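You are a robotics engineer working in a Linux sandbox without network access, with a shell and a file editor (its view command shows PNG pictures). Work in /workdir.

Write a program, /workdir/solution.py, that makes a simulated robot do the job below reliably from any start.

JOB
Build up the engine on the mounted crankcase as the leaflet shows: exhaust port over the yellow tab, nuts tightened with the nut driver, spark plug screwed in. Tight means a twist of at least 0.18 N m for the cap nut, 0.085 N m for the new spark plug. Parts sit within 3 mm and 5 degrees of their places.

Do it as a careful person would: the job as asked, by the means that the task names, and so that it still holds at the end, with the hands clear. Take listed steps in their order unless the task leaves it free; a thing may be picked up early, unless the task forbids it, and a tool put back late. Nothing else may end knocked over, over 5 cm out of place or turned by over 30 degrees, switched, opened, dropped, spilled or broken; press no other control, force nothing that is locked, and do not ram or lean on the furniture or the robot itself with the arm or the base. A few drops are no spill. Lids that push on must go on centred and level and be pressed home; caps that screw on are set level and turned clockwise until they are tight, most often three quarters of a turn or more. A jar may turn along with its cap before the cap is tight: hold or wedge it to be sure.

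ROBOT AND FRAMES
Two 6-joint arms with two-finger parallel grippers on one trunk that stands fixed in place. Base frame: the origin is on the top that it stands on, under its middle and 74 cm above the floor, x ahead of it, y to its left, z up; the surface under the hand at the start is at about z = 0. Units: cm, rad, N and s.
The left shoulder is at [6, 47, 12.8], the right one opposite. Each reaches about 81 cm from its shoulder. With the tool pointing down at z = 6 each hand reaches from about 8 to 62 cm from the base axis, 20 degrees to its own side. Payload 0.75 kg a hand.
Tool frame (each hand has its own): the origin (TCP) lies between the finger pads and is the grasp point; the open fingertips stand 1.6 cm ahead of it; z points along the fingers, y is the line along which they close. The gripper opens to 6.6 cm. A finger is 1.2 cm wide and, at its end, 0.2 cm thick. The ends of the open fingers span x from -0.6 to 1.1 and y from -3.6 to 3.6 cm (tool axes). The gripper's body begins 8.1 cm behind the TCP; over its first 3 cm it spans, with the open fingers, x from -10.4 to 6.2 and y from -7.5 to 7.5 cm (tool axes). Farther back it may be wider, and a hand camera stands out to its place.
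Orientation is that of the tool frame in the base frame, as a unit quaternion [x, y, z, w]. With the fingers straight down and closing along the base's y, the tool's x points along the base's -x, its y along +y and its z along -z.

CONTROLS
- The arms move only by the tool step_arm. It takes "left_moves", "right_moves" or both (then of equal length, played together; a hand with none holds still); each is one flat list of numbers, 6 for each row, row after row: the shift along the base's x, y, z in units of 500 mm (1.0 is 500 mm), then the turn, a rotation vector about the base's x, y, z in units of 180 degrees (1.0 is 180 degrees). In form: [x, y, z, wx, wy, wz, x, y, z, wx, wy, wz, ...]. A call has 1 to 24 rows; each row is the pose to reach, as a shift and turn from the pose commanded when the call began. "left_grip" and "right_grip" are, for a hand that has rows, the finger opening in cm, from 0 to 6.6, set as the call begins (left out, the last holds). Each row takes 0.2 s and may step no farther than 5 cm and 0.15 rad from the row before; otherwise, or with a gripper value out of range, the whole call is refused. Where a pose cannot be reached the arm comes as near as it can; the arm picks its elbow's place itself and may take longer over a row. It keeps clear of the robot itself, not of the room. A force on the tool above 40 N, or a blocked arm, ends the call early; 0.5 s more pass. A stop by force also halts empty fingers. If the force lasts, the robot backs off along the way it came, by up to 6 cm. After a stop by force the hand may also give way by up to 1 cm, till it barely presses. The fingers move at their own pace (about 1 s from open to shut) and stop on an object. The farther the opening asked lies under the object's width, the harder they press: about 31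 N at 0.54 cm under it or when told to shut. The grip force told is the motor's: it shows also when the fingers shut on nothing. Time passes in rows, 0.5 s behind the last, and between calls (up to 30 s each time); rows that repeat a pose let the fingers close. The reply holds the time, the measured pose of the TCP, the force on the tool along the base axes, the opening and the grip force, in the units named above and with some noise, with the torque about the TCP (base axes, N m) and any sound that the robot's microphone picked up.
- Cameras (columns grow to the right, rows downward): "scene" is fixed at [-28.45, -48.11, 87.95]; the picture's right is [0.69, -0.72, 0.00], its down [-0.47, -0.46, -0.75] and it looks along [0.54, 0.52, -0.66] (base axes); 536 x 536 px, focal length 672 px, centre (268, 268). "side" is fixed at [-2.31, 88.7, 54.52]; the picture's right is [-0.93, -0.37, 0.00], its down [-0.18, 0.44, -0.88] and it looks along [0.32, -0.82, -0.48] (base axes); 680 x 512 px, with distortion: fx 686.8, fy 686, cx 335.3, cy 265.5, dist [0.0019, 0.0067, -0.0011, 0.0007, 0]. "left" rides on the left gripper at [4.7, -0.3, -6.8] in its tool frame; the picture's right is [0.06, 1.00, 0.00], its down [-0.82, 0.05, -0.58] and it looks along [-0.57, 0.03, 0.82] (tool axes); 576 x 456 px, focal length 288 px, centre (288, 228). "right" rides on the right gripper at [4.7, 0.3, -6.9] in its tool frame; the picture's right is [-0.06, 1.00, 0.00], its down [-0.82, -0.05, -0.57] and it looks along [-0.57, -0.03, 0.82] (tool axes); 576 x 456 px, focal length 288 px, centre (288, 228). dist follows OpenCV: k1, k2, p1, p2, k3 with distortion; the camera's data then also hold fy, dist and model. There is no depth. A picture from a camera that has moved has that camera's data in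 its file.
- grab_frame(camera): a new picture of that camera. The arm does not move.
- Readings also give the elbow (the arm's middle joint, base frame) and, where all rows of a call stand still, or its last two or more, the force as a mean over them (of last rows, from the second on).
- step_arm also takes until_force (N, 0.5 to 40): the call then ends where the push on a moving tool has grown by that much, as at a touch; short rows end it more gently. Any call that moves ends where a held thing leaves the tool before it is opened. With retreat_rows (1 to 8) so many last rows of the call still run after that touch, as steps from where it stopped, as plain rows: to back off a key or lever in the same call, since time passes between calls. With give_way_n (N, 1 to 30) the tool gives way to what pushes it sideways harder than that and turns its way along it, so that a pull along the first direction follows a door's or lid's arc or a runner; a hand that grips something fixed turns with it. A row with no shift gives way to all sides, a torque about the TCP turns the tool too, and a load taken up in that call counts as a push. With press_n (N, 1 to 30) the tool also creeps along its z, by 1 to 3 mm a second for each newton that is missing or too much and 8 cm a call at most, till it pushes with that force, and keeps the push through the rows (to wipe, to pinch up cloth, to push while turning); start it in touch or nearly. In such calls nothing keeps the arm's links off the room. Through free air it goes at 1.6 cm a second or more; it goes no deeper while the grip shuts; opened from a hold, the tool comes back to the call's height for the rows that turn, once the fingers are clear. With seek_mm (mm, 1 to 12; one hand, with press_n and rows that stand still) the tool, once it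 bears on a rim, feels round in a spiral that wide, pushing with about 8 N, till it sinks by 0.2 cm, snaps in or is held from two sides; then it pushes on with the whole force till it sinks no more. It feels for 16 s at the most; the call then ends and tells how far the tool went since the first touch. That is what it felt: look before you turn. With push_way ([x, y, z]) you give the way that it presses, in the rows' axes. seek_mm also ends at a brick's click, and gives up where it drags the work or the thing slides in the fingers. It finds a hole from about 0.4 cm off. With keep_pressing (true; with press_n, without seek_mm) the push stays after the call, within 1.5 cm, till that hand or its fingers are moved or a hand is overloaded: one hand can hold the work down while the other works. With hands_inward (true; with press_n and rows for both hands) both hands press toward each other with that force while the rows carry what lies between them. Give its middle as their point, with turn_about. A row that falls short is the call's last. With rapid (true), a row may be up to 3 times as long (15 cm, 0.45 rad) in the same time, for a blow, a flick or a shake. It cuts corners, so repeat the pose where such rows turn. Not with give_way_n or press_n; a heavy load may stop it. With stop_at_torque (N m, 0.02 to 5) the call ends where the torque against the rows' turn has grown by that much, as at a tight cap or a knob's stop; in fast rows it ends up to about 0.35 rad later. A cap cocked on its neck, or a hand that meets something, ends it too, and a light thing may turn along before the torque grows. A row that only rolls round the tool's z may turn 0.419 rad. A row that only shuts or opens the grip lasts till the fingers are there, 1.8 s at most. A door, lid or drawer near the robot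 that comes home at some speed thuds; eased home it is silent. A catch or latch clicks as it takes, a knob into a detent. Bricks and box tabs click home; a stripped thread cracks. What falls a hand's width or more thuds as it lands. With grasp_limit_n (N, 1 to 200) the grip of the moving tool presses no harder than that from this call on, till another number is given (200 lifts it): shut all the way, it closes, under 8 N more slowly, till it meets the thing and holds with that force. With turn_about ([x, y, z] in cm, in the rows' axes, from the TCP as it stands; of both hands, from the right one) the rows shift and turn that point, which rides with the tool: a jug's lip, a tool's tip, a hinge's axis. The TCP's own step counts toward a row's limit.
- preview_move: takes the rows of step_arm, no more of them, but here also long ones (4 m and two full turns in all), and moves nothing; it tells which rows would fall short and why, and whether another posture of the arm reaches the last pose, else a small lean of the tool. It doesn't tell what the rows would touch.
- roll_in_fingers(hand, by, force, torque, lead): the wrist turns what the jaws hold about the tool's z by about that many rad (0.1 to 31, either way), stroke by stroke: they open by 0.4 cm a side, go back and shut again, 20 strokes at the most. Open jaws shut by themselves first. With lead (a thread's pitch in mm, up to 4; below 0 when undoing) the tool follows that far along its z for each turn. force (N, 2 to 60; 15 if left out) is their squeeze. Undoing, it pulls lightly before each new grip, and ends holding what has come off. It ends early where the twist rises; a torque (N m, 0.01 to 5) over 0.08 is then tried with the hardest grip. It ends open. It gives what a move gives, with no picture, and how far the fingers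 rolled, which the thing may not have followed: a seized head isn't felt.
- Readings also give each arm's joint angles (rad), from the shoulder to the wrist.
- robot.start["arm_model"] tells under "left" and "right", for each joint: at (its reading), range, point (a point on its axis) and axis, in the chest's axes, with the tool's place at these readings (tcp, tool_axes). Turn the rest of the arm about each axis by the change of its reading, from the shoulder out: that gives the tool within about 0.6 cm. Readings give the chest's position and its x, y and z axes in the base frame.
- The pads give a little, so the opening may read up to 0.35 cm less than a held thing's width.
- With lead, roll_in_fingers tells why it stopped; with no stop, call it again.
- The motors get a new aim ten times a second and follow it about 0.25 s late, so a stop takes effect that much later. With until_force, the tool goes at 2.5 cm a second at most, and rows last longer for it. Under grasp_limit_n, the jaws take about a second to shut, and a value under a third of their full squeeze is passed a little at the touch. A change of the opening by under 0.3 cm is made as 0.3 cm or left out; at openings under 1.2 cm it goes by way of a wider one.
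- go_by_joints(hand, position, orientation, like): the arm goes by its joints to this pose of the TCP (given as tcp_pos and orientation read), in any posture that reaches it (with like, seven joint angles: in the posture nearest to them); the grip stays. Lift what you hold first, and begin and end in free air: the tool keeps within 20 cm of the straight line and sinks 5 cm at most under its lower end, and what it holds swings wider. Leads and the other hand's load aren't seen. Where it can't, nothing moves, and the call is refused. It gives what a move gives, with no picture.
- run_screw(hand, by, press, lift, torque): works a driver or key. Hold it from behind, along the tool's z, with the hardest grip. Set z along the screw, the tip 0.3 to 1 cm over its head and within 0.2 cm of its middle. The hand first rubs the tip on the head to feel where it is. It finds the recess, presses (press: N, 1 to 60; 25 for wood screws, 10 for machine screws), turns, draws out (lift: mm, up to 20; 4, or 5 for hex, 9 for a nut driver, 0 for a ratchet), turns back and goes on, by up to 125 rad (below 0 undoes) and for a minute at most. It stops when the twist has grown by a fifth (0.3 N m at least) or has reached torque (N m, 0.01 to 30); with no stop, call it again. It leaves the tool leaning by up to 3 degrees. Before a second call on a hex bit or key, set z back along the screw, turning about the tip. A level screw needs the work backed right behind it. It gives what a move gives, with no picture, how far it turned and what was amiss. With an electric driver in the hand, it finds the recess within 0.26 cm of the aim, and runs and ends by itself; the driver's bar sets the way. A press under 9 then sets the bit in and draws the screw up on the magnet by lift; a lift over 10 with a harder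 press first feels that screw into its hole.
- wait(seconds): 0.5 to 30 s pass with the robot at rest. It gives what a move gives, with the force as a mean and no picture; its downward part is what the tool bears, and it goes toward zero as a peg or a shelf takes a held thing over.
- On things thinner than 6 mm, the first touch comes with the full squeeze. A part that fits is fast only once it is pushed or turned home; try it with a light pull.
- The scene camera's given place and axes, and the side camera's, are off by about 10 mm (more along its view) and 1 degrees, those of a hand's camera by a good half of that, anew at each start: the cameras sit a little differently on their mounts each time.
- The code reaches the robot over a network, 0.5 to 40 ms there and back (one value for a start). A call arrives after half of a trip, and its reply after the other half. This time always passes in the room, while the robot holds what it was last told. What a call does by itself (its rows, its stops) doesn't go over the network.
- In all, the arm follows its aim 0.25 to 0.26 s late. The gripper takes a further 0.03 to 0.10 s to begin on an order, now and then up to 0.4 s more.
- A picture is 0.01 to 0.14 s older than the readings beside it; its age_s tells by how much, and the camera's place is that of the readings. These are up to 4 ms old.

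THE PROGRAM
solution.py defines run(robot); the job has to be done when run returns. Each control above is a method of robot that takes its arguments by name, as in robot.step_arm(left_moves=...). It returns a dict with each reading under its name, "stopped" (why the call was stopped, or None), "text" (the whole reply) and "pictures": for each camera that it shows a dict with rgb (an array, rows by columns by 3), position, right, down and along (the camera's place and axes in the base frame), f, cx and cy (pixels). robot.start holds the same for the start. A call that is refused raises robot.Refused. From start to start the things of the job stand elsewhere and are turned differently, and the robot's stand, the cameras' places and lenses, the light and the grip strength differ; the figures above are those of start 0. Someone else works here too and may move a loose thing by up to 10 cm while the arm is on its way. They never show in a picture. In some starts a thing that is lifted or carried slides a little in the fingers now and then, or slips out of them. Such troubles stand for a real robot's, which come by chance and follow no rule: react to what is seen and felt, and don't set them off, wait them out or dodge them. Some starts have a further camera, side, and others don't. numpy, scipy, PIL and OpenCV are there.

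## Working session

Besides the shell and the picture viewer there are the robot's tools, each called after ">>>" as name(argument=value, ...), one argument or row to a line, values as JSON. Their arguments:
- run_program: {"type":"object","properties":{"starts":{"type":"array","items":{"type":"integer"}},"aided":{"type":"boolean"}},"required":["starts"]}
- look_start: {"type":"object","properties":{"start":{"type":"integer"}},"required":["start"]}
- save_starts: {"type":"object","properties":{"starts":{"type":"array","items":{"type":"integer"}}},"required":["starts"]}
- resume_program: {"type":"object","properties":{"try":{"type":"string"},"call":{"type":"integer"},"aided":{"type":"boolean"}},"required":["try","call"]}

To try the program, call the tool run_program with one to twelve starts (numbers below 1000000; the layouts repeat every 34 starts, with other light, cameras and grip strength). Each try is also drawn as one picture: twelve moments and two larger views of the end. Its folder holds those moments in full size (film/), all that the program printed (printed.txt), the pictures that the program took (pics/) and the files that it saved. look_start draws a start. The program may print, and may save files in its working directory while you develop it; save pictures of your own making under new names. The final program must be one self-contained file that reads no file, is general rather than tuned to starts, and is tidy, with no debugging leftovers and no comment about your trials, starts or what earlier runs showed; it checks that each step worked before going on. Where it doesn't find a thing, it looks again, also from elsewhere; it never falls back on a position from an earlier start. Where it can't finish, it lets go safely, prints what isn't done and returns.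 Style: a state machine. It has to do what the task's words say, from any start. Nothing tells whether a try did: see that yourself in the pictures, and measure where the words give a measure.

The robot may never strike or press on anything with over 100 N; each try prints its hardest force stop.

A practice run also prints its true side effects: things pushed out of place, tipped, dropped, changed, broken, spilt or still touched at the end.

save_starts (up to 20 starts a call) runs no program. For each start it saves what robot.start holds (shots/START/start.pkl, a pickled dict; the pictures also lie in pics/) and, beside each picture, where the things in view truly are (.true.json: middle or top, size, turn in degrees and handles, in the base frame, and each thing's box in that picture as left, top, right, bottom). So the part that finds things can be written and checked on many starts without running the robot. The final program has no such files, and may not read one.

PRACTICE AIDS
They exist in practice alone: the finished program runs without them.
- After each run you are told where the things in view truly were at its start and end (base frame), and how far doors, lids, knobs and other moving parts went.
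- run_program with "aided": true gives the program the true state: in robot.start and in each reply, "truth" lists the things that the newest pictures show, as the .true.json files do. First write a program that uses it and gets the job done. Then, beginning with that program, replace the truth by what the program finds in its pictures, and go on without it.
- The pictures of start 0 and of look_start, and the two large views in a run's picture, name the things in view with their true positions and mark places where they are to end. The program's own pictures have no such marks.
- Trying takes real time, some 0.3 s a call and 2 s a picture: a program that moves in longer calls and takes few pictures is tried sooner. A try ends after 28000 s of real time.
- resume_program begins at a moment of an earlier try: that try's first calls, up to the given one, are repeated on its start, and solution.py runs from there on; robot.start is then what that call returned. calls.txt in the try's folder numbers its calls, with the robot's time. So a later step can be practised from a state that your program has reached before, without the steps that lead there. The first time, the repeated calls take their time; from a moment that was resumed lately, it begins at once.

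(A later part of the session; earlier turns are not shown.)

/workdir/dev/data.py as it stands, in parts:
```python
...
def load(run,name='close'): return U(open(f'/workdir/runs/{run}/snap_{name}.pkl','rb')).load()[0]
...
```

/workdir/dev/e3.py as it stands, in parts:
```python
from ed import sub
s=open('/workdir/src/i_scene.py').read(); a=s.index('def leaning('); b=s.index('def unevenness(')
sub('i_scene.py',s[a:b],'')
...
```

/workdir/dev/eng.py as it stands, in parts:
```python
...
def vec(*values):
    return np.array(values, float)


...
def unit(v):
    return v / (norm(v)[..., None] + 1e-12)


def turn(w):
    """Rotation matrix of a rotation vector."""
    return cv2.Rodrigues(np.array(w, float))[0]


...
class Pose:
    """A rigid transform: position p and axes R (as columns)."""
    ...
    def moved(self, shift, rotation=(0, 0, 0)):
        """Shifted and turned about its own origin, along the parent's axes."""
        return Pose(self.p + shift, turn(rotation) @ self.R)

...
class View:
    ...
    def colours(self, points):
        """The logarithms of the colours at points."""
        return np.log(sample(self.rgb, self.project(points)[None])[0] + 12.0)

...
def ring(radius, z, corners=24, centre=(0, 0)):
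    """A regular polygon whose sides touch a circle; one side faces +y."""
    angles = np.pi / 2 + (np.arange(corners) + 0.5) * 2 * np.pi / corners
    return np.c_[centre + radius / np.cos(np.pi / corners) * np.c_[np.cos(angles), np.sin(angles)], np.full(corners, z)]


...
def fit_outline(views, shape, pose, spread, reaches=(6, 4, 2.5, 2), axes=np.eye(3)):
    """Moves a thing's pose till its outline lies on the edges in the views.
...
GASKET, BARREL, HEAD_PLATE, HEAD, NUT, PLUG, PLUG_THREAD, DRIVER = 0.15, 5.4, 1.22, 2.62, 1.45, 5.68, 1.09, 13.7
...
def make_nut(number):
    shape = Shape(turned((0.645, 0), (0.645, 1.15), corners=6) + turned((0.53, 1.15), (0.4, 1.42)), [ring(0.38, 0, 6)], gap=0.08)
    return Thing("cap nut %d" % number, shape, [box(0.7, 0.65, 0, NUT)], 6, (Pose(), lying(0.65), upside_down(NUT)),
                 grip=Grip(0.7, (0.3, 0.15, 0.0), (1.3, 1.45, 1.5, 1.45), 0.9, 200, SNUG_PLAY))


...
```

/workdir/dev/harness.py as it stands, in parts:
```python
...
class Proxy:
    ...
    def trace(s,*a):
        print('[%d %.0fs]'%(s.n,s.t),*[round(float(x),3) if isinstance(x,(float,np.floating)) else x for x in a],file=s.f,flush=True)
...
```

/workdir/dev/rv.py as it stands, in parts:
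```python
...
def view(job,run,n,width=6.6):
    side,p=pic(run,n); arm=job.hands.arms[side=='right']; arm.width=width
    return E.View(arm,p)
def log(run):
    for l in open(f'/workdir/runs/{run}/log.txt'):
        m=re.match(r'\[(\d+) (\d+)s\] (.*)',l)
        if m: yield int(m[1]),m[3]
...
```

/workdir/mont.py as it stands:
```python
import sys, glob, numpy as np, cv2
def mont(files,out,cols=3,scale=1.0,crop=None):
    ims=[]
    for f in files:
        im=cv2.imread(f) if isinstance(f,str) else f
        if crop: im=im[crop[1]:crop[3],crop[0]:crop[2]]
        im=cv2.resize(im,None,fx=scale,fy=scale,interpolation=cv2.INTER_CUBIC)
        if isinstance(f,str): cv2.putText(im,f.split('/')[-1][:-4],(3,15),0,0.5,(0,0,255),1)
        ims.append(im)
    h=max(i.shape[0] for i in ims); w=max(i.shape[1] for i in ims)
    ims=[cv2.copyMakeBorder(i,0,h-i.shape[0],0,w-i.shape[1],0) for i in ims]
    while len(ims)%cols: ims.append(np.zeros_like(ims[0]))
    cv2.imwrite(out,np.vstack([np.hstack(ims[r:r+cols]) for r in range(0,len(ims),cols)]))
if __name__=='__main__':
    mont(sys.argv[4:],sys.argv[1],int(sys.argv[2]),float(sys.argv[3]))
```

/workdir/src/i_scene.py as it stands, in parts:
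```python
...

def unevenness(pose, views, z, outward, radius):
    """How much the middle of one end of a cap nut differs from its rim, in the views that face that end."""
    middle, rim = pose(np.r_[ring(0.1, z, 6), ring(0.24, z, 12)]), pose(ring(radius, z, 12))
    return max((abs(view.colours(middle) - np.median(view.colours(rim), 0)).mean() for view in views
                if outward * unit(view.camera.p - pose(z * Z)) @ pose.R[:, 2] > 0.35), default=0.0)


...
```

```bash
cd /workdir && cat src/a_geometry.py src/b_arm.py
```

```text
"""Builds up the blower engine: gaskets, barrel, head, cap nuts and spark plug.

Lengths are in cm and angles in rad. The arms' readings are off by some degrees, so the program first
calibrates both arms from hand-camera pictures; all planning is then done in that calibrated frame.
"""
import collections
import itertools

import cv2
import numpy as np
from scipy import ndimage
from scipy.sparse import csgraph
from scipy.spatial.transform import Rotation

# ----------------------------------------------------------------------------- geometry

X, Y, Z = np.eye(3)
DEG = np.pi / 180


def vec(*values):
    return np.array(values, float)


def norm(v):
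    return np.linalg.norm(v, axis=-1)


def unit(v):
    return v / (norm(v)[..., None] + 1e-12)


def turn(w):
    """Rotation matrix of a rotation vector."""
    return cv2.Rodrigues(np.array(w, float))[0]


def turn_of(R):
    """Rotation vector of a rotation matrix."""
    return Rotation.from_matrix(R).as_rotvec()


def wrap(angle, period=2 * np.pi):
    return (angle + period / 2) % period - period / 2


def skew(v):
    return np.cross(np.eye(3), v[..., None, :])


class Pose:
    """A rigid transform: position p and axes R (as columns)."""

    def __init__(self, p=(0, 0, 0), R=np.eye(3)):
        self.p, self.R = np.array(p, float), np.array(R, float)

    def __matmul__(self, other):
        return Pose(self(other.p), self.R @ other.R)

    def __call__(self, points):
        return np.asarray(points, float) @ self.R.T + self.p

    def local(self, points):
        return (np.asarray(points, float) - self.p) @ self.R

    def inv(self):
        return Pose(-self.p @ self.R, self.R.T)

    def moved(self, shift, rotation=(0, 0, 0)):
        """Shifted and turned about its own origin, along the parent's axes."""
        return Pose(self.p + shift, turn(rotation) @ self.R)

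    def raised(self, height):
        return self.moved(height * Z)

    def to(self, other):
        """The shift and turn that lead to the other pose."""
        return np.r_[other.p - self.p, turn_of(other.R @ self.R.T)]

    @property
    def yaw(self):
        return np.arctan2(self.R[1, 0], self.R[0, 0])

    @property
    def tilt(self):
        return np.arccos(np.clip(self.R[2, 2], -1, 1))


def upright(p, yaw=0.0):
    return Pose(p, turn(yaw * Z))


def about(centre, angle, rise=0.0):
    """A turn about the upright through a point."""
    return upright(centre + rise * Z, angle) @ Pose(-centre)


def axes_along(direction):
    """Axes whose z lies along a direction and whose y is level."""
    return turn(np.arctan2(direction[1], direction[0]) * Z) @ turn(np.arctan2(norm(direction[:2]), direction[2]) * Y)


def pointing_down(yaw, pitch=0.0, lean=0.0):
    """Tool axes with the fingers down; the camera is on the side opposite to yaw."""
    return turn(yaw * Z) @ turn(pitch * Y) @ turn(lean * X) @ np.diag([-1.0, 1.0, -1.0])


def box_points(low, high, gap=2.0):
    axes = [np.linspace(a, b, 2 + int((b - a) / gap)) for a, b in zip(low, high)]
    points = np.array(list(itertools.product(*axes)))
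    return points[np.any((points == low) | (points == high), 1)]


def jacobian(function, x, step=1e-3):
    """How the pose function(x) shifts and turns with each element of x."""
    here = function(x)
    return np.array([here.to(function(x + step * e)) for e in np.eye(len(x))]).T / step


# ----------------------------------------------------------------------------- arms

UPPER_ARM, ELBOW_BEND, FOREARM, HAND = np.hypot(30, 6), np.arctan2(6, 30), 30.0, 19.97
# Plans keep within these limits; a move that has been begun may pass them by the leeway.
JOINT_LOW = vec(-1.3, -1.75, 0.42, -2.95, 0.25, -2.92)
JOINT_HIGH = vec(2.2, 1.17, 3.0, 2.95, 2.13, 2.92)
LEEWAY = vec(0.04, 0.04, 0.12, 0.04, 0.04, 0.04)
# How far each joint trails its aim as it turns down or up: a constant, and a part for each link that gravity pulls on.
FRICTION_LAG = DEG * np.array([
    [(-0.2, 0, 0, 0), (-0.85, -1.6, -0.75, -0.35), (0.3, 0, -1.25, -0.34), (-0.15, 0, 0, 0), (-0.15, 0, 0, -0.13), (-0.17, 0, 0, 0)],
    [(0.14, 0, 0, 0), (0.35, -0.64, -0.2, -0.05), (0.45, 0, -0.45, -0.11), (0.2, 0, 0, 0), (0.19, 0, 0, -0.24), (0.2, 0, 0, 0)]])
OPEN = 6.6


class Trouble(Exception):
    """A step did not work out."""


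class Arm:
    """One arm: its calibrated kinematics and its moves.

    q are joint angles as they are read. The calibration holds the joints' offsets (0:6), the shift and turn of
    the hand camera on its mount (6:12), and the shift and tilt of the arm's base (12:17).
    """

    def __init__(self, robot, side):
        self.robot, self.side = robot, side
        self.sign = -1 if side == "left" else 1
        self.shoulder = vec(6, -47 * self.sign, 12.8)
        self.calibration = np.zeros(17)
        self.bias = np.zeros(3)
        self.friction = FRICTION_LAG.copy()
        self.take_readings(robot.start)
        self.aim = self.read
        self.mount = self.read.inv() @ camera_pose(robot.start["pictures"][side])

    # kinematics

    def links(self, q):
        """Elbow, wrist and tool pose of the ideal arm."""
        waist, slope = turn(self.sign * q[0] * Z), q[1] + q[2]
        elbow = self.shoulder + UPPER_ARM * waist @ vec(np.sin(q[1] + ELBOW_BEND), 0, np.cos(q[1] + ELBOW_BEND))
        fore = waist @ turn(slope * Y)
        wrist = elbow + FOREARM * fore[:, 2]
        R = fore @ turn(self.sign * q[3] * Z) @ turn(q[4] * Y) @ turn(self.sign * q[5] * Z)
        return elbow, wrist, Pose(wrist + HAND * R[:, 2], R)

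    def ideal_pose(self, q):
        return self.links(q)[2]

    def ideal_joints(self, pose):
        wrist = pose.p - HAND * pose.R[:, 2] - self.shoulder
        waist = np.arctan2(wrist[1], wrist[0])
        cosine = np.clip((wrist @ wrist - UPPER_ARM ** 2 - FOREARM ** 2) / (2 * UPPER_ARM * FOREARM), -1, 1)
        bend = np.arccos(cosine)
        slope = np.arctan2(norm(wrist[:2]), wrist[2]) - np.arctan2(FOREARM * np.sin(bend), UPPER_ARM + FOREARM * cosine)
        M = (turn(waist * Z) @ turn((slope + bend) * Y)).T @ pose.R
        return vec(self.sign * waist, slope - ELBOW_BEND, bend + ELBOW_BEND, self.sign * np.arctan2(M[1, 2], M[0, 2]),
                   np.arccos(np.clip(M[2, 2], -1, 1)), self.sign * np.arctan2(M[2, 1], -M[2, 0]))

    def base_error(self, calibration):
        R = turn(np.r_[calibration[15:17], 0])
        return Pose(self.shoulder + calibration[12:15] - R @ self.shoulder, R)

    def tool_at(self, q, calibration=None):
        c = self.calibration if calibration is None else calibration
        return self.base_error(c) @ self.ideal_pose(q + c[:6])

    def camera_on_tool(self, calibration=None):
        c = self.calibration if calibration is None else calibration
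        return self.mount.moved(c[6:9], c[9:12])

    def camera_at(self, q, calibration=None):
        return self.tool_at(q, calibration) @ self.camera_on_tool(calibration)

    def joints_for(self, tool):
        return self.ideal_joints(self.base_error(self.calibration).inv() @ tool) - self.calibration[:6]

    def to_spare(self, tool):
        """How far each joint is from its limits at a pose."""
        q = self.joints_for(tool)
        return np.minimum(q - JOINT_LOW, JOINT_HIGH - q)

    def reaches(self, tool, margin=0.0):
        return bool(np.all(self.to_spare(tool) > margin))

    def lag_band(self, q):
        """The lags between which friction holds each joint still."""
        hand = turn((q[1] + q[2]) * Y) @ turn(q[3] * Z) @ turn(q[4] * Y)
        return self.friction @ vec(1, np.sin(q[1] + ELBOW_BEND), np.sin(q[1] + q[2]), hand[0, 2])

    @property
    def tool(self):
        return self.tool_at(self.q)

    # readings

    def take_readings(self, reply):
        """The joint readings give the better orientation, the pose reading the better position."""
        angles = np.array(reply[self.side + "_joint angles"], float)[[0, 1, 3, 4, 5, 6]]
        self.read = Pose(reply[self.side + "_tcp_pos"] + self.bias, self.ideal_pose(angles).R)
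        self.q = self.ideal_joints(self.read)
        self.width = reply[self.side + "_width"]
        self.torque = reply[self.side + "_moment"][2]
        self.force = np.array(reply[self.side + "_wrist_force"], float)
        self.reply = reply

    def learn_bias(self, views):
        """Parts the camera's given place on the tool from a constant offset in the pose readings."""
        rates = np.concatenate([np.c_[view.read.R, np.eye(3)] for view in views])
        found = np.linalg.lstsq(rates, np.concatenate([view.given.p - view.read.p for view in views]), rcond=None)[0]
        self.mount = Pose(found[:3], Rotation.from_matrix([view.read.R.T @ view.given.R for view in views]).mean().as_matrix())
        self.aim, self.bias = self.aim.moved(found[3:] - self.bias), found[3:]
        self.take_readings(self.reply)

    def call(self, control, **arguments):
        """Calls a control that leaves the arm's aim where the arm ends."""
        self.take_readings(getattr(self.robot, control)(**arguments))
        return self.reply

    def look(self):
        return View(self, self.robot.grab_frame(camera=self.side)["pictures"][self.side])

    # moves

    def play(self, aims, grip=None, **options):
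        """Plays ideal tool poses as rows. Returns why the arm was stopped, or None."""
        for first in range(0, len(aims), 20):
            chunk = aims[first:first + 20]
            rows = np.array([self.aim.to(aim) for aim in chunk]) / vec(50, 50, 50, np.pi, np.pi, np.pi)
            arguments = {self.side + "_moves": rows.ravel().tolist(), **options}
            if grip is not None and first == 0:
                arguments[self.side + "_grip"] = float(np.clip(grip, 0, OPEN))
            stopped = self.call("step_arm", **arguments)["stopped"]
            self.aim = self.read if stopped else chunk[-1]
            if stopped:
                return stopped
        return None

    def follow(self, path, grip=None, insist=False, wait=0, rest=0, **options):
        """Runs through joint angles, each joint aimed ahead by the lag that its friction causes."""
        lag = self.ideal_joints(self.aim) - self.q
        beyond = (lag - np.clip(lag, *self.lag_band(self.q))) * insist
        aims, last = [self.aim], self.q
        for q in path:
            low, high = self.lag_band(q) + (np.minimum(beyond, 0), np.maximum(beyond, 0))
            lag, last = np.clip(lag + 10 * (q - last), low, high), q
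            aims += steps_between(aims[-1], self.ideal_pose(q + lag), 4.9, 0.44 if options.get("rapid") else 0.147)
        stretched = bool(last[2] < 0.65)
        return self.play(aims[:1] * wait + aims[1:] + aims[-1:] * max(rest, stretched), grip, **options)

    def swing(self, tool, grip=None, pace=1.0):
        """Goes to a pose by the joints, through free air."""
        start, goal = self.q, self.joints_for(tool)
        fine = np.linspace(start, goal, 61)
        poses = [self.ideal_pose(q) for q in fine]
        effort = np.r_[0, np.cumsum([max(norm(d[:3]) / 4.2, norm(d[3:]) / 0.135) + 1e-6
                                     for d in (a.to(b) for a, b in zip(poses, poses[1:]))])] / pace
        count = int(np.ceil(effort[-1]))
        marks = np.r_[np.linspace(0, 1, count + 1)[1:-1], 1 - 0.35 / count, 1] * effort[-1]
        path = [start + (goal - start) * s for s in np.interp(marks, effort, np.linspace(0, 1, 61))]
        if self.follow(path, grip, rest=1):
            raise Trouble("the %s arm was stopped on its way" % self.side)
        lag = self.ideal_joints(self.aim) - self.q
        for j in np.flatnonzero(abs(goal - start) > 3 * DEG):
            way = int(goal[j] > start[j])
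            self.friction[way, j, 0] += 0.12 * np.clip(lag[j] - self.lag_band(self.q)[way, j], -0.6 * DEG, 0.6 * DEG)
        self.regain()

    def glide(self, tool, step=1.5, via=(), **options):
        """Goes to a pose in straight lines. Returns why the arm was stopped, or None."""
        corners = [self.tool, *via, tool]
        return self.follow([self.joints_for(pose) for start, end in zip(corners, corners[1:])
                            for pose in steps_between(start, end, step, 0.12)], **options)

    def lift(self, tool, step, via=()):
        """Glides up to a pose in free air."""
        if self.glide(tool, step, via):
            raise Trouble("the %s hand was stopped on its way up" % self.side)
        self.regain()

    def feel_down(self, tool, step=0.3, **options):
        """Glides toward a pose that may lie beyond a touch."""
        if self.glide(tool, step, rest=1, **options):
            self.anchor()

    def settle(self, tool, point, within=0.1, tries=4):
        """Nudges the joints, the light ones by preference, till a point of the tool is over its place."""
        tip, scale = Pose(point), vec(within, within, 0.2, 1.2 * DEG, 1.2 * DEG, 0.6 * DEG)
        for attempt in range(tries + 1):
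            miss = (self.tool @ tip).to(tool @ tip)
            trace("   miss", miss[:3], miss[3:] / DEG)
            if (norm(miss[:2]) < within * (1 + 0.15 * attempt) and abs(miss[5]) < 1.0 * DEG) or attempt == tries:
                return
            J, wanted = jacobian(lambda q: self.tool_at(q) @ tip, self.q) / scale[:, None], miss * (1, 1, 0, 1, 1, 1) / scale
            for free in ([0, 3, 4, 5], [0, 2, 3, 4, 5], [0, 1, 2, 3, 4, 5]):
                change = np.zeros(6)
                change[free] = np.linalg.lstsq(J[:, free], wanted, rcond=None)[0]
                if norm(J @ change - wanted) < 1.1:
                    break
            self.follow([self.q + np.where(abs(change) > 0.04 * DEG, change, 0)], insist=True, rest=1)

    def lower(self, tool, point, within, via=()):
        """Glides down to a pose, insists if a point of the tool stays too high, and centres that point."""
        for insist in (False, True, True):
            if self.tool(point)[2] - tool(point)[2] > 0.1 and self.glide(tool, 0.55, () if insist else via, insist=insist):
                raise Trouble("the %s hand met something on its way down" % self.side)
        self.regain()
        self.settle(tool, point, within)

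    def twist(self, tool, centre, angle, step=0.14, sink=0.0, **options):
        """Turns the hand from a pose, clockwise about the upright through a point; it eases in and out."""
        count = max(1, int(np.ceil(abs(angle) / step)))
        shares = np.linspace(0, 1, count + 1)[1:]
        if count > 1 and step > 0.15:
            shares = np.r_[0.35 / count, (shares[:-1] + shares[1:]) / 2 - 0.15 / count, 1 - 0.25 / count, 1]
        path = [self.joints_for(about(centre, -share * angle, -share * sink) @ tool) for share in shares]
        return self.follow(path, **options, **({"rapid": True} if step > 0.15 else {}))

    def press(self, force, **options):
        """Creeps down till it pushes with the force."""
        self.play([self.aim] * 2, press_n=force, push_way=[0, 0, -1], **options)
        self.anchor()

    def anchor(self):
        """Makes the arm's aim known again after a stop, or a control that moved it by itself."""
        aim = self.ideal_pose(self.q + self.lag_band(self.q).mean(0))
        trace("   anchor", self.tool.p)
        self.call("go_by_joints", hand=self.side, position=(aim.p - self.bias).tolist(),
                  orientation=Rotation.from_matrix(aim.R).as_quat().tolist(), like=list(self.reply[self.side + "_joint angles"]))
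        self.aim = aim

    def regain(self):
        """Anchors the aim if the arm stands farther from it than friction explains."""
        lag = self.ideal_joints(self.aim) - self.q
        if abs(lag - np.clip(lag, *self.lag_band(self.q))).max() > 1.1 * DEG:
            trace("   regain", (lag - np.clip(lag, *self.lag_band(self.q))) / DEG)
            self.anchor()

    def set_grip(self, width, force=None):
        options = {} if force is None else {"grasp_limit_n": force}
        self.play([self.aim] * (1 if force is None else 5), width, **options)


def steps_between(start, goal, shift, angle):
    """Poses on the straight way to the goal, no farther apart than given."""
    way = start.to(goal)
    count = max(1, int(np.ceil(max(norm(way[:3]) / shift, norm(way[3:]) / angle))))
    return [start.moved(way[:3] * k / count, way[3:] * k / count) for k in range(1, count + 1)]
```

```bash
cd /workdir && cat dev/a5.py; echo ------; cat dev/rv.py; echo ------; cat dev/harness.py; echo -----; cat dev/y1.py; echo ----; cat dev/lg.sh; cat dev/ed.py
```

```text
from rv import *
cases=pickle.load(open('nuts.pkl','rb')); nut=make_nut(1)
def dark(pose,views):
    middle, rim = pose(np.r_[ring(0.1, 0.02, 6), ring(0.24, 0.02, 12)]), pose(ring(0.53, 0.02, 18))
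    return [float(np.median(v.colours(rim).mean(1))-np.median(v.colours(middle).mean(1))) for v in views if -unit(v.camera.p-pose.p)@pose.R[:,2]>.35]
for i,c in enumerate(cases):
    P=c['pose']; vs=c['views']
    along, spread = P.R[:, 2] * (1, 1, 0), vec(0.15, 0.15, 0.05, 0.01, 0.01, 0.1)
    fits = [max((fit_outline(vs, nut.shape, pose.moved(shift * along), spread, (5, 3, 2)) for shift in (-0.3, 0, 0.3)),
                key=lambda fit: fit.merit) for pose in (P, P @ Pose(NUT * Z, turn(np.pi * Y)))]
    fits.sort(key=lambda f:-f.pose.R[2,2] if abs(f.pose.R[2,2])>.7 else -f.merit)
    print(i,c['run'][-3:],c['n'],'L' if abs(P.R[2,2])<.7 else 'S','%.2f'%np.log(fits[0].merit/fits[1].merit),'%.2f %.2f'%(fits[0].share,fits[1].share),np.array(dark(fits[0].pose,vs)),np.array(dark(fits[1].pose,vs)),np.array(dark(fits[0].pose@Pose(NUT * Z, turn(np.pi * Y)),vs)))
------
"""views and jobs of finished runs, under the current code"""
import sys,pickle,types,time,json,glob,re,os
sys.path[:0]=['/workdir','/workdir/dev']
import numpy as np, cv2, build
from mont import mont
np.set_printoptions(suppress=True,linewidth=220,precision=2)
E=types.ModuleType('eng'); sys.modules['eng']=E; open('/workdir/dev/eng.py','w').write(build.source()); exec(compile(build.source(),'/workdir/dev/eng.py','exec'),E.__dict__); E.trace=lambda *a:None
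globals().update({k:v for k,v in E.__dict__.items() if not k.startswith('__')})
class U(pickle.Unpickler):
    def find_class(s,m,n):
        if m=='eng' and n in('Grip','Step','Grasp','Plan'): return type('G',(tuple,),{'__new__':lambda c,*a:tuple.__new__(c,a)})
        if m=='eng' and not hasattr(E,n): return type('B',(),{})
        return super().find_class(m,n)
def snap(run,k):
    job,n,state=U(open(f'/workdir/runs/{run}/snap_{k}.pkl','rb')).load()
    old=job.scene; fresh=E.Scene()
    for a,b in zip(old.things,fresh.things): b.pose=a.pose
    job.scene=job.hands.scene=fresh; job.n=n
    return job
def grabs(run): return [int(l.split()[0]) for l in open(f'/workdir/runs/{run}/calls.txt') if 'grab_frame' in l]
def pic(run,n):
    f=sorted((f for f in glob.glob(f'/workdir/runs/{run}/pics/*.png') if '/000_' not in f),key=lambda f:int(f.split('/')[-1].split('_')[0]))[grabs(run).index(n)]; side=f.split('_')[-1][:-4]
    p=json.load(open(f[:-4]+'.json')); p['rgb']=cv2.imread(f)[...,::-1]; return side,p
def view(job,run,n,width=6.6):
    side,p=pic(run,n); arm=job.hands.arms[side=='right']; arm.width=width
    return E.View(arm,p)
def log(run):
    for l in open(f'/workdir/runs/{run}/log.txt'):
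        m=re.match(r'\[(\d+) (\d+)s\] (.*)',l)
        if m: yield int(m[1]),m[3]
def nums(s): return [float(x) for x in re.findall(r'-?\d+\.?\d*(?:e-?\d+)?',s)]
def draw(view,shape,pose,size=300,half=None,reach=2,dots=True):
    pts,n,off,con=match_outline(view,shape,pose,reach)
    uv=view.project(pts); c=(uv.min(0)+uv.max(0))/2 if len(uv) else view.project(pose.p)
    half=half or ((uv.max(0)-uv.min(0)).max()*.6 if len(uv) else 50); scale=size/2/half
    M=np.array([[scale,0,scale*(half-c[0])],[0,scale,scale*(half-c[1])]])
    im=cv2.warpAffine(view.rgb[...,::-1],M,(size,size),flags=cv2.INTER_CUBIC)
    for p,o,k in zip(uv@M[:,:2].T+M[:,2],off,con):
        if dots: cv2.circle(im,tuple(int(x) for x in np.round(p*8)),8,(0,255,0) if abs(o)<1.2 and k>10 else (0,0,255),-1,cv2.LINE_AA,3)
    return im
def moves(run):
    f=open(f'/workdir/runs/{run}/moves.pkl','rb'); out=[]
    while True:
        try: out.append(pickle.load(f))
        except EOFError: return out
------
"""development harness: call counting, tracing, snapshots"""
import sys,os,pickle,time,importlib.util,traceback,json,gzip
import numpy as np
np.set_printoptions(suppress=True,linewidth=200,precision=2)
sys.path[:0]=['/workdir','/workdir/dev']
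class Proxy:
    def __init__(s,robot,n=0): s._r=robot; s.start=robot.start; s.Refused=robot.Refused; s.n=n; s.truth={}; s.last_truth=[]; s.t=robot.start.get('time',0); s.f=open('log.txt','w'); s.note(robot.start); s.t0=time.time()
    def note(s,o):
        s.t=o.get('time',s.t)
        if o.get('truth'): s.last_truth=o['truth']
    def __getattr__(s,name):
        fn=getattr(s._r,name)
        def call(**a):
            s.n+=1; o=fn(**a); s.note(o)
            if name not in('step_arm','grab_frame','go_by_joints') or o.get('stopped') or 'press_n' in a:
                extra=[l for l in o['text'].split('\n') if not l.startswith(('left','right','chest','time'))]
                s.trace('  >',name,{k:v for k,v in a.items() if 'moves' not in k},'|',o.get('stopped'),'|',' '.join(extra)[:400])
            elif 'sound' in o['text']: s.trace('  > sound',[l for l in o['text'].split('\n') if 'sound' in l])
            return o
        return call
    def trace(s,*a):
        print('[%d %.0fs]'%(s.n,s.t),*[round(float(x),3) if isinstance(x,(float,np.floating)) else x for x in a],file=s.f,flush=True)
def load_module():
    import build,types
    m=types.ModuleType('eng'); sys.modules['eng']=m; src=build.source(); open('eng_used.py','w').write(src); exec(compile(src,os.path.abspath('eng_used.py'),'exec'),m.__dict__); return m
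def snapshot(job,rob,name):
    for a in job.arms: a.robot=None
    try: pickle.dump((job,rob.n),open(f'snap_{name}.pkl','wb'))
    finally:
        for a in job.arms: a.robot=rob
    rob.trace('SNAP',name,'call',rob.n,'real %.0f'%(time.time()-rob.t0))
def restore(robot,path):
    job,n=pickle.load(open(path,'rb')); rob=Proxy(robot,n)
    for a in job.arms: a.robot=rob
    return job,rob
def start_number(): return int(os.getcwd().split('start')[-1].split('_')[0].split('/')[0])
def true_things(n):
    import glob
    T={}
    for f in glob.glob(f'/workdir/shots/{n%34}/pics/*.true.json'):
        for t in json.load(open(f))['things']: T[t['name'],tuple(t['centre'])]=t
    return list(T.values())

def record_moves(E):
    """log each play for the friction model"""
    play=E.Arm.play; f=open('moves.pkl','wb')
    def p(s,aims,grip=None,**o):
        q0=s.q.copy(); a0=s.ideal_joints(s.aim); r=play(s,aims,grip,**o)
        pickle.dump(dict(side=s.side,n=s.robot.n,q0=q0,a0=a0,aims=np.array([s.ideal_joints(a) for a in aims]),q=s.q.copy(),stop=r,opt=o,grip=grip,width=s.width,force=s.force,moment=s.reply[s.side+'_moment']),f); f.flush(); return r
    E.Arm.play=p
-----
"""the whole job under the harness"""
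from harness import *
import glob
KEY={'base gasket':'base gasket','barrel':'barrel','head gasket':'head gasket','head':'cylinder head','spark plug':'plug','nut driver':'teal'}
def hook(E,job,rob):
    look=E.Arm.look
    def l(s):
        v=look(s)
        if job.steps and job.hands.engine_error:
            th=job.step.thing; key=KEY.get(th.name,'cap nut'); h=job.hands.hold; p=h.where if h else th.pose
            T=[t for t in getattr(rob,'last_truth',[]) if key in t['name']]
            if p is not None and T:
                t=min(T,key=lambda t:E.norm(np.array(t['centre'])-p(th.centre)))
                rob.trace('   truth',t['centre'],t['foot_top_z'],'yaw',t['yaw'],'tilt',t.get('tilt'),'mine',p(th.centre))
            else: rob.trace('   look')
        return v
    E.Arm.look=l
    adv=E.Job.advance; find=E.Job.find
    def advance(s):
        nxt=adv(s); snap(s,rob,'%d'%(14-len(s.steps)),nxt.__name__); return nxt
    E.Job.advance=advance
    sv=E.Job.survey
    def survey(s):
        nxt=sv(s); pickle.dump(strip(s,rob),open('views.pkl','wb')) if False else None; s.hands.views=[]; snap(s,rob,'0','find'); return nxt
    E.Job.survey=survey
def snap(job,rob,name,state):
    for a in job.hands.arms: a.robot=None
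    r,job.refused=job.refused,None
    try: pickle.dump((job,rob.n,state),open(f'snap_{name}.pkl','wb'))
    finally:
        job.refused=r
        for a in job.hands.arms: a.robot=rob
    rob.trace('SNAP',name,'call',rob.n,'real %.0f'%(time.time()-rob.t0))
def start(robot,resume=None):
    E=load_module()
    if resume:
        job,n,state=pickle.load(open(resume,'rb')); rob=Proxy(robot,n); job.refused=robot.Refused
        for a in job.hands.arms: a.robot=rob
        fresh=E.Scene()
        for a,b in zip(job.scene.things,fresh.things):
            pose=a.pose; a.__dict__.update(b.__dict__); a.pose=pose
        job.steps=E.leaflet_steps(job.scene)[-len(job.steps):]
    else:
        rob=Proxy(robot); job=E.Job(rob); state='survey'
    E.trace=rob.trace; record_moves(E); hook(E,job,rob)
    return E,job,rob,state
def limits(E,job,rob,minutes,tries=4):
    tr=E.trace
    def trace(*a):
        tr(*a)
        if a[0]=='==' and time.time()-rob.t0>60*minutes: raise TimeUp()
    E.trace=trace
class TimeUp(Exception): pass
def run(robot):
    E,job,rob,state=start(robot); limits(E,job,rob,110,7)
    try: job.run(getattr(job,state))
    except TimeUp: rob.trace('TIME UP')
    except Exception: rob.trace(traceback.format_exc()); raise
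----
#!/bin/bash
# lg.sh RUN START FROM TO
awk -v a=$3 -v b=$4 '{n=substr($1,2)+0; if(n>=a&&n<=b) print}' /workdir/runs/$1_start$2/log.txt | grep -v "${5:- miss \| back \[}" | cut -c1-${W:-180}
def sub(path,a,b):
    path='/workdir/src/'+path
    s=open(path).read(); assert s.count(a)==1,(path,s.count(a),a); open(path,'w').write(s.replace(a,b))
```

```bash
cd /workdir && cat src/c_view.py src/e_outline.py src/g_find.py; cat dev/fake.py
```

```text
# ----------------------------------------------------------------------------- pictures

FOCAL, CENTRE, COLUMNS, ROWS = 288.0, vec(287.5, 227.5), 576, 456
LENS = np.array([[FOCAL, 0, CENTRE[0]], [0, FOCAL, CENTRE[1]], [0, 0, 1]])
PIXELS = np.stack(np.meshgrid(np.arange(COLUMNS), np.arange(ROWS)), -1).astype(np.float32)
TIP_Z = 1.6
TIP = vec(0.35, 0, TIP_Z)


def hand_at(point, yaw, pitch=0.0, lean=0.0):
    """The tool pose that has the middle of the fingertips at a point."""
    R = pointing_down(yaw, pitch, lean)
    return Pose(point - R @ TIP, R)


def pivot(angle):
    """A turn about the line between the fingertips, in the tool's frame."""
    return Pose(TIP, turn(angle * Y)) @ Pose(-TIP)


def camera_pose(picture):
    u, _, vt = np.linalg.svd(np.array([picture["right"], picture["down"], picture["along"]], float).T)
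    return Pose(picture["position"], u @ vt)


def project(camera, points):
    local = camera.local(points)
    return FOCAL * local[..., :2] / np.maximum(local[..., 2:], 0.5) + CENTRE


def sample(image, pixels):
    """The image's values at pixel places (rows by columns by 2)."""
    pixels = np.asarray(pixels, np.float32)
    return cv2.remap(image, pixels[..., 0], pixels[..., 1], cv2.INTER_LINEAR, borderMode=cv2.BORDER_REPLICATE)


def finger_edges(width, side):
    """Start and end of a finger's three outer edges as its camera sees them (tool frame)."""
    inner, outer = side * width / 2, side * (width / 2 + 0.11)
    top, low = vec(0.854, inner, TIP_Z), vec(-0.161, inner, TIP_Z)
    back = vec(0.854, outer, TIP_Z)
    along_back, along_low = vec(0.191, side * 0.467, -1), vec(-0.36, side * 0.1, -1)
    return [(back + 0.15 * along_back, back + 3.0 * along_back),
            (low + 0.2 * (top - low), top + 0.15 * (low - top)),
            (low + 4.5 * along_low, low + 0.2 * along_low)]


class View:
    """A picture of a hand camera, with the arm's posture when it was taken."""

    def __init__(self, arm, picture):
        self.arm, self.width = arm, arm.width
        self.rgb = np.ascontiguousarray(picture["rgb"], np.uint8)
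        self.read, self.given = arm.read.moved(-arm.bias), camera_pose(picture)
        self.place()

    def place(self, margin=5):
        """Takes the camera's pose and the fingers' outline from the arm's calibration."""
        self.q = self.arm.ideal_joints(self.given @ self.arm.mount.inv())
        self.tool, self.camera = self.arm.tool_at(self.q), self.arm.camera_at(self.q)
        hidden = np.zeros((ROWS, COLUMNS), np.uint8)
        for side in (-1, 1):
            (back, far_back), _, (far_low, low) = (project(self.arm.camera_on_tool(), np.array(edge))
                                                   for edge in finger_edges(self.width, side))
            knuckle = far_back + 0.15 * (far_back - back)
            outline = [back - 0.06 * (far_back - back), knuckle, knuckle + (side * 200, -12), knuckle + (side * 900, 200),
                       low + 4 * (far_low - low), low - 0.05 * (far_low - low)]
            cv2.fillPoly(hidden, [np.round(outline).astype(np.int32)], 1)
        self.free = 1 - cv2.dilate(hidden, np.ones((2 * margin + 1,) * 2, np.uint8))
        self.free[[0, 1, -2, -1]] = self.free[:, [0, 1, -2, -1]] = 0

    def project(self, points):
        return project(self.camera, points)

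    def shows(self, pixels):
        column, row = np.moveaxis(np.clip(np.round(pixels), 0, (COLUMNS - 1, ROWS - 1)).astype(int), -1, 0)
        return self.free[row, column] > 0

    def rays(self, pixels):
        return unit(np.concatenate([(pixels - CENTRE) / FOCAL, np.ones_like(pixels[..., :1])], -1) @ self.camera.R.T)

    def weight(self):
        """How well each pixel shows the table: steeply from above is best."""
        steep = np.maximum(-self.rays(PIXELS[4::8, 4::8])[..., 2] - 0.45, 0).astype(np.float32) / 0.55
        return cv2.resize(steep, (COLUMNS, ROWS)) * self.free

    def colours(self, points):
        """The logarithms of the colours at points."""
        return np.log(sample(self.rgb, self.project(points)[None])[0] + 12.0)

    def paint(self, image, points, value):
        """Fills what the hull of some points covers."""
        points = points[self.camera.local(points)[:, 2] > 1]
        if len(points) > 2:
            cv2.fillConvexPoly(image, cv2.convexHull(self.project(points).round().astype(np.int32)), value)


def find_edges(image, pixels, normals, reach, polarity=0):
    """How far along each normal the best edge lies, and its contrast. Polarity 1 asks for dark to light."""
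    steps = np.arange(-reach - 1.5, reach + 1.6, 0.5)
    along = normals[:, ::-1] * (1, -1)
    profile = sum(sample(image, (pixels + k * along)[:, None] + steps[:, None] * normals[:, None]).astype(np.float32)
                  for k in (-1, 0, 1)) / 3
    rise = profile[:, 4:] - profile[:, :-4]
    contrast = np.maximum(polarity * rise.mean(-1), 0) if polarity else np.sqrt((rise ** 2).mean(-1))
    left, middle, right = contrast[:, :-2], contrast[:, 1:-1], contrast[:, 2:]
    steps = steps[3:-3]
    score = np.where((middle >= left) & (middle > right), np.sqrt(middle) * np.exp(-0.5 * (steps / reach) ** 2), 0)
    pick = np.arange(len(pixels)), score.argmax(1)
    bend = np.minimum(left[pick] - 2 * middle[pick] + right[pick], -1e-3)
    return steps[pick[1]] + np.clip(0.25 * (left[pick] - right[pick]) / bend, -0.3, 0.3), middle[pick] * (score[pick] > 0)


def image_normals(camera, points, tangents):
    pixels = project(camera, points)
    along = unit(project(camera, points + 0.05 * tangents) - pixels)
    return pixels, along[:, ::-1] * (1, -1)


def pixel_gradient(camera, points):
    """How the pixel of each point moves with the point (n by 2 by 3)."""
    local = camera.local(points)
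    depth = np.maximum(local[:, 2], 0.5)[:, None]
    return FOCAL / depth[..., None] * (camera.R.T[:2] - (local[:, :2] / depth)[..., None] * camera.R[:, 2])


# ----------------------------------------------------------------------------- shapes and their outlines


class Fit(collections.namedtuple("Fit", "pose share count")):
    """A pose, the share of the visible outline that pictures bear out there, and the number of such points."""

    @property
    def merit(self):
        return self.share * self.count

    @property
    def trust(self):
        return self.merit / (self.count + 30)


def ring(radius, z, corners=24, centre=(0, 0)):
    """A regular polygon whose sides touch a circle; one side faces +y."""
    angles = np.pi / 2 + (np.arange(corners) + 0.5) * 2 * np.pi / corners
    return np.c_[centre + radius / np.cos(np.pi / corners) * np.c_[np.cos(angles), np.sin(angles)], np.full(corners, z)]


def square(half_x, half_y, z, rounding=0.0):
    if not rounding:
        return ring(1, z, 4) * (half_x, half_y, 1)
    points = ring(rounding, z)
    return points + np.sign(points) * (half_x - rounding, half_y - rounding, 0)


def block(low, high):
    """A box as a solid."""
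    middle, half = np.add(low, high) / 2, np.subtract(high, low) / 2
    return [middle + square(half[0], half[1], z) for z in (-half[2], half[2])]


def turned(*profile, corners=24, centre=(0, 0)):
    """The solids between successive (radius, height) pairs."""
    rings = [ring(radius, z, corners, centre) for radius, z in profile]
    return list(zip(rings, rings[1:]))


class Shape:
    """Convex solids, each between a lower and an upper ring of corners, and flat rings drawn on them as marks.

    Mute solids hide what lies behind them, but their own edges are not looked for.
    """

    def __init__(self, solids=(), marks=(), mute=(), gap=0.15):
        edges, self.planes = [], []
        for k, (low, high) in enumerate([*solids, *mute]):
            ahead = np.roll(low, -1, 0), np.roll(high, -1, 0)
            sides = unit(np.cross(ahead[0] - low, high - low))
            caps = [sign * unit(np.cross(rim, after).sum(0)) for sign, rim, after in zip((-1, 1), (low, high), ahead)]
            normals = np.r_[sides, caps]
            self.planes.append((normals, (normals * np.r_[low, low[:1], high[:1]]).sum(1)))
            if k < len(solids):
                edges += zip(low, high, np.roll(sides, 1, 0), sides)
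                for rim, after, cap in zip((low, high), ahead, caps):
                    edges += zip(rim, after, sides, itertools.repeat(cap))
        for mark in marks:
            edges += zip(mark, np.roll(mark, -1, 0), itertools.repeat(Z), itertools.repeat(-Z))
        samples, run = [], 0.0
        for start, end, one, other in edges:
            length = norm(end - start)
            samples += [(start + (end - start) * along / length, unit(end - start), one, other)
                        for along in np.arange((gap / 2 - run) % gap, length, gap)]
            run += length
        self.samples = np.array(samples).reshape(-1, 4, 3)

    def hides(self, points, eye):
        hidden = np.zeros(len(points), bool)
        for normals, offsets in self.planes:
            depth, rate = offsets - 0.02 - points @ normals.T, (eye - points) @ normals.T + 1e-9
            cut = depth / rate
            hidden |= np.where(rate < 0, cut, 0).max(1) < np.where(rate > 0, cut, 1).min(1)
        return hidden

    def outline(self, eye):
        """The points and tangents of the edges that show from an eye (in the shape's own frame)."""
        points, tangents, one, other = self.samples.transpose(1, 0, 2)
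        facing = [((eye - points) * normals).sum(1) > 0 for normals in (one, other)]
        shown = np.flatnonzero(np.where((one * other).sum(1) < 0.9, facing[0] | facing[1], facing[0] != facing[1]))
        shown = shown[~self.hides(points[shown], eye)]
        return points[shown], tangents[shown]


def match_outline(view, shape, pose, reach):
    """The outline's visible points with their normals in the picture, and the edges found along these."""
    points, tangents = shape.outline(pose.local(view.camera.p))
    points = pose(points)
    pixels, normals = image_normals(view.camera, points, tangents @ pose.R.T)
    shown = view.shows(pixels) & view.shows(pixels + min(reach, 3) * normals) & view.shows(pixels - min(reach, 3) * normals)
    if not shown.any():
        return points[:0], normals[:0], np.zeros(0), np.zeros(0)
    return (points[shown], normals[shown], *find_edges(view.rgb, pixels[shown], normals[shown], reach))


def fit_outline(views, shape, pose, spread, reaches=(6, 4, 2.5, 2), axes=np.eye(3)):
    """Moves a thing's pose till its outline lies on the edges in the views.

    spread is how far the pose may be off: shifts along and turns about the given axes.
    """
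    frame = np.kron(np.eye(2), axes)
    first, stiffness = pose, frame / np.maximum(spread, 1e-4) ** 2 @ frame.T
    for reach in reaches:
        rates, offsets, strong = [], [], []
        for view in views:
            points, normals, found, contrast = match_outline(view, shape, pose, reach)
            moves = np.einsum("ni,nij->nj", normals, pixel_gradient(view.camera, points))
            rates.append(np.c_[moves, np.cross(points - pose.p, moves)])
            offsets.append(found)
            strong.append(np.clip((contrast - 4) / 12, 0, 1))
        rates, offsets, strong = map(np.concatenate, (rates, offsets, strong))
        if len(offsets) < 12:
            return Fit(first, 0.0, 0.0)
        change, drift = np.zeros(6), first.to(pose)
        for scale in (reach, reach / 2, reach / 3, reach / 4):
            weight = strong / (1 + ((offsets - rates @ change) / scale) ** 2) ** 2 / max(scale, 1) ** 2
            change = np.linalg.solve(rates.T * weight @ rates + stiffness, rates.T * weight @ offsets - stiffness @ drift)
        pose = pose.moved(change[:3], change[3:])
    borne = strong * (abs(offsets - rates @ change) < 1.2)
    return Fit(pose, float(borne.mean()), float(borne.sum()))


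# ----------------------------------------------------------------------------- finding things

TABLE = vec(-8, -62), vec(72, 56)


class Chart:
    """A part of the table from above, as the views show it at a height."""

    def __init__(self, views, low, high, cell):
        self.views, self.low, self.cell, self.known = views, np.array(low, float), cell, {}
        self.size = tuple(int(n) for n in (high - self.low) / cell)

    def around(self, point, radius):
        return Chart(self.views, point[:2] - radius, point[:2] + radius, self.cell)

    def place(self, column, row):
        return self.low + self.cell * vec(column, row)

    def covers(self, point):
        return bool(np.all(point[:2] > self.low) and np.all(point[:2] < self.place(*self.size)))

    def warp(self, view, image, z):
        plane = np.array([[self.cell, 0, self.low[0]], [0, self.cell, self.low[1]], [0, 0, z]]) - np.outer(view.camera.p, Z)
        return cv2.warpPerspective(image, LENS @ view.camera.R.T @ plane, self.size, flags=cv2.WARP_INVERSE_MAP | cv2.INTER_LINEAR)

    def edges(self, z):
        """The edges on which the views agree, each as the cosine and sine of twice its normal's angle."""
        if z not in self.known:
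            total, weights = np.zeros((2, *self.size[::-1]), np.float32), 0.25
            for view in self.views:
                weight = self.warp(view, view.weight(), z)
                if weight.any():
                    image = self.warp(view, np.sqrt(view.rgb, dtype=np.float32), z)
                    gx, gy = cv2.Sobel(image, -1, 1, 0), cv2.Sobel(image, -1, 0, 1)
                    xx, yy, xy = (cv2.transform(a * b, np.ones((1, 3))) for a, b in ((gx, gx), (gy, gy), (gx, gy)))
                    total += np.array([xx - yy, 2 * xy]) * (weight / (xx + yy + 30))
                    weights = weights + weight
            self.known[z] = total / weights
        return self.known[z]

    def search(self, shape, rest, period, count=6):
        """The poses that best explain the edges, for a shape that rests as given but is shifted and turned."""
        points, tangents = shape.outline(rest.local(300 * Z))
        level = abs(tangents @ rest.R[2]) < 0.35
        points, tangents = rest(points[level]), tangents[level] @ rest.R.T
        radius = norm(points[:, :2]).max()
        coarse = max(1, int(radius ** 0.7 / 11 / self.cell + 0.5))
        cell, half = self.cell * coarse, int(radius / self.cell / coarse) + 2
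        levels = np.round(points[:, 2] / cell / 3) * cell * 3
        layers = [(levels == z, [cv2.blur(layer, (coarse + 1 | 1,) * 2)[::coarse, ::coarse] for layer in self.edges(round(z, 2))])
                  for z in np.unique(levels) if (levels == z).mean() > 0.04]
        yaws = np.linspace(0, period, int(period * radius / cell / 1.8) + 2)[:-1]
        best, best_yaw = -1, 0
        for yaw in yaws:
            spots = np.round((points @ turn(yaw * Z).T)[:, 1::-1] / cell).astype(int) + half
            angles, score = 2 * (np.arctan2(tangents[:, 1], tangents[:, 0]) + yaw), 0
            for chosen, layer in layers:
                for image, part in zip(layer, (-np.cos(angles), -np.sin(angles))):
                    kernel = np.zeros((2 * half + 1,) * 2, np.float32)
                    np.add.at(kernel, tuple(spots[chosen].T), part[chosen] / len(points))
                    score = score + cv2.filter2D(image, -1, kernel, borderType=cv2.BORDER_CONSTANT)
            best, best_yaw = np.maximum(best, score), np.where(score > best, yaw, best_yaw)
        return [(best[row, column], upright(np.r_[self.place(column * coarse, row * coarse), 0], best_yaw[row, column]) @ rest)
                for row, column in peaks(best, 0.4 * radius / cell, count)]


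def smooth(image, sigma):
    return cv2.GaussianBlur(image, (0, 0), sigma)


def peaks(score, apart, count):
    """Rows and columns of the highest local maxima."""
    rows, columns = np.nonzero((score == ndimage.maximum_filter(score, 2 * int(apart) + 3)) & (score > 0))
    order = np.argsort(-score[rows, columns])[:count]
    return list(zip(rows[order], columns[order]))
"""kinematic mock of the robot, to shake out the code paths"""
from v3 import *
import os
class Refused(Exception): pass
PS=Scene.port_shows
class Fake:
    Refused=Refused
    def __init__(s,arms):
        s.A={a.side:a for a in arms}; s.t=0; s.n=0; s.w={'left':6.6,'right':6.6}; s.job=None; s.strokes=0; s.M=0
        s.aim={k:Pose((30,47*(1 if k=='left' else -1),32),pointing_down(0)) for k in s.A}; s.q={k:a.ideal_joints(s.aim[k]) for k,a in s.A.items()}; s.start=s.reply(); s.start['pictures']={k:s.pic(k) for k in s.A}; s.low=99
    def pic(s,k):
        c=s.A[k].ideal_pose(s.q[k])@s.A[k].mount
        return dict(rgb=np.zeros((456,576,3),np.uint8),position=c.p,right=c.R[:,0],down=c.R[:,1],along=c.R[:,2])
    def reply(s,stop=None):
        o=dict(stopped=stop,text='',time=s.t)
        for k,a in s.A.items():
            q=s.q[k]; o.update({k+'_joint angles':np.insert(q,2,0),k+'_tcp_pos':a.ideal_pose(q).p,k+'_width':s.w[k],k+'_moment':[0,0,s.M],k+'_wrist_force':[0,0,0]})
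        return o
    def goto(s,k,aim):
        a=s.A[k]; want=a.ideal_joints(aim); lo,hi=a.lag_band(s.q[k]); s.q[k]=np.clip(s.q[k],want-hi,want-lo); s.aim[k]=aim
        if np.any(want<JOINT_LOW-.12) or np.any(want>JOINT_HIGH+.12) or norm(a.ideal_pose(want).p-aim.p)>.05: print('   out of reach',k,want,s.job.steps and s.job.step.words)
    def grab_frame(s,camera): s.t+=.3; return dict(pictures={camera:s.pic(camera)})
    def go_by_joints(s,hand,position,orientation,like): s.goto(hand,Pose(position,Rotation.from_quat(orientation).as_matrix())); s.t+=1; return s.reply()
    def step_arm(s,**a):
        k='left' if 'left_moves' in a else 'right'; rows=np.reshape(a[k+'_moves'],(-1,6))*vec(50,50,50,np.pi,np.pi,np.pi); base=last=s.aim[k]; m=3 if a.get('rapid') else 1; s.n+=1
        assert 1<=len(rows)<=24
        if k+'_grip' in a: s.w[k]=a[k+'_grip'] or s.want-.05; s.M=0 if a[k+'_grip'] else s.M
        if a.get('grasp_limit_n')==200 and a.get(k+'_grip')==0: s.M=.5
        for i,r in enumerate(rows):
            p=base.moved(r[:3],r[3:]); d=last.to(p); last=p; s.t+=.2
            if norm(d[:3])>5*m or norm(d[3:])>.15*m: raise Refused('row too long')
            if norm(s.A[k].ideal_joints(p)-s.A[k].ideal_joints(s.aim[k]))>.7: print('   jump',s.job.steps and s.job.step.words,s.A[k].ideal_joints(p),s.A[k].ideal_joints(s.aim[k]))
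            s.goto(k,p)
            if 'stop_at_torque' in a and i>3 and s.turn(d[5]): return s.reply('torque')
        s.t+=.5; return s.reply()
    def turn(s,a):
        s.strokes-=a
        if s.strokes>36: s.strokes=0; return True
def go(run,verbose=False):
    sc,arms=build_scene(run)
    for a in arms: a.friction=FRICTION_LAG.copy(); a.bias=np.zeros(3)
    rob=Fake(arms); job=rob.job=Job(rob); H=job.hands
    for a,b in zip(H.arms,arms): a.calibration=b.calibration; a.mount=b.mount
    for a,b in zip(job.scene.things,sc.things): a.pose=b.pose
    H.engine_error={'left':Pose(),'right':Pose()}
    op=Thing.opening
    def opening(s,g): rob.want=g.width; return op(s,g)
    Thing.opening=opening
    tk=Hands.take
    def take(s,th,arm,g): rob.want=g.width; return tk(s,th,arm,g)
    saved=(E.fit_outline,Scene.locate,Scene.tint,E.right_way_round,Hands.resists_pull)
    E.fit_outline=lambda v,s,p,*a:Fit(p,.8,100); Scene.locate=lambda s,th,c,n=3:Fit(th.pose,.8,100); Scene.tint=lambda *a:1; E.right_way_round=lambda n,v:n.pose; Hands.resists_pull=lambda s:True
    def port(s,pose,views):
        spots = np.array([(-3.3, y, z) for y in (-0.9, -0.3, 0.3, 0.9) for z in (2.3, 2.7)])
        r=PS(s,pose,views); print('   port on engine' if pose.p[2]>5 else '   port on table',r is not None,len(views)); return None if r is None else True
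    Scene.port_shows=port
    L=[]; E.trace=(lambda *a:print('%.0f'%rob.t,*a)) if verbose else (lambda *a:L.append(a))
    E.print=lambda *a:print('  ',*a) if not a[0].startswith('Done') else None
    if os.environ.get('X'): __import__(os.environ['X']).install(E,job)
    t0=time.time(); job.run(job.find); print(run,'sim %.0f calls %d cpu %.0f'%(rob.t,rob.n,time.time()-t0),flush=True)
    E.fit_outline,Scene.locate,Scene.tint,E.right_way_round,Hands.resists_pull=saved; Thing.opening=op
if __name__=='__main__':
    for run in RUNS[int(sys.argv[1]):int(sys.argv[2])]: go(run,len(sys.argv)>3)
```

```bash
cd /workdir/dev && cat > e1.py <<'EOF'
from ed import sub
s=open('/workdir/src/i_scene.py').read()
a=s.index('def unevenness(')
new='''def hole_shows(pose, views):
    """How much darker than its rim the middle of a cap nut's open end is, in the views that face that end."""
    middle, rim = pose(np.r_[ring(0.1, 0.02, 6), ring(0.24, 0.02, 12)]), pose(ring(0.53, 0.02, 18))
    darker = [np.median(view.colours(rim).mean(1)) - np.median(view.colours(middle).mean(1)) for view in views
              if unit(view.camera.p - pose.p) @ pose.R[:, 2] < -0.35]
    return np.mean(darker) if darker else 0.0


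def right_way_round(nut, views):
    """A cap nut's pose, kept or turned end over end, as its outline and its hole tell."""
    along, spread = nut.pose.R[:, 2] * (1, 1, 0), vec(0.15, 0.15, 0.05, 0.01, 0.01, 0.1)
    fits = [max((fit_outline(views, nut.shape, pose.moved(shift * along), spread, (5, 3, 2)) for shift in (-0.3, 0, 0.3)),
                key=lambda fit: fit.merit) for pose in (nut.pose, nut.pose @ Pose(NUT * Z, turn(np.pi * Y)))]
    trace("ends", [(round(fit.merit), round(float(hole_shows(fit.pose, views)), 2), round(fit.pose.R[2, 2], 1)) for fit in fits])
    return max(fits, key=lambda fit: np.log(fit.merit + 1) + 4 * hole_shows(fit.pose, views)).pose
'''
open('/workdir/src/i_scene.py','w').write(s[:a]+new)
EOF
python3 e1.py && cat > a6.py <<'EOF'
from rv import *
cases=pickle.load(open('nuts.pkl','rb')); nut=make_nut(1)
out=[]
for i,c in enumerate(cases):
    nut.pose=c['pose']; r=right_way_round(nut,c['views'])
    nut.pose=c['pose']@Pose(NUT*Z,turn(np.pi*Y)); r2=right_way_round(nut,c['views'])
    same=r.R[:,2]@r2.R[:,2]>0
    if r.R[2,2]<.7 or not same: print(i,c['run'],c['n'],r.R[:,2],'kept' if r.R[:,2]@c['pose'].R[:,2]>0 else 'flip',same)
EOF
python3 a6.py
```

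```text
6 024_start137 313 [ 0.87 -0.49 -0.  ] flip True
20 024_start144 213 [0.99 0.17 0.  ] kept True
31 024_start150 280 [-0.56  0.83 -0.  ] kept True
32 024_start150 315 [-1. -0. -0.] kept True
33 024_start150 395 [ 1.    0.02 -0.  ] kept True
34 024_start150 428 [-0.7   0.71  0.01] kept True
39 024_start159 239 [ 0.  0. -1.] kept True
40 024_start159 273 [0.7  0.71 0.  ] kept True
80 025_start183 299 [0.7  0.72 0.  ] kept True
87 025_start195 262 [0.6 0.8 0. ] kept True
91 025_start197 215 [0.24 0.97 0.  ] kept True
96 025_start200 259 [ 0.88 -0.47 -0.01] flip True
97 025_start200 290 [ 0.01  0.01 -1.  ] kept True
98 025_start200 374 [ 0. -0. -1.] kept True
99 025_start200 508 [ 0.  0. -1.] kept True
100 025_start200 643 [ 0.  0. -1.] kept True
101 025_start202 269 [ 0. -0. -1.] kept True
102 025_start202 305 [ 0.7  -0.71 -0.01] kept True
```

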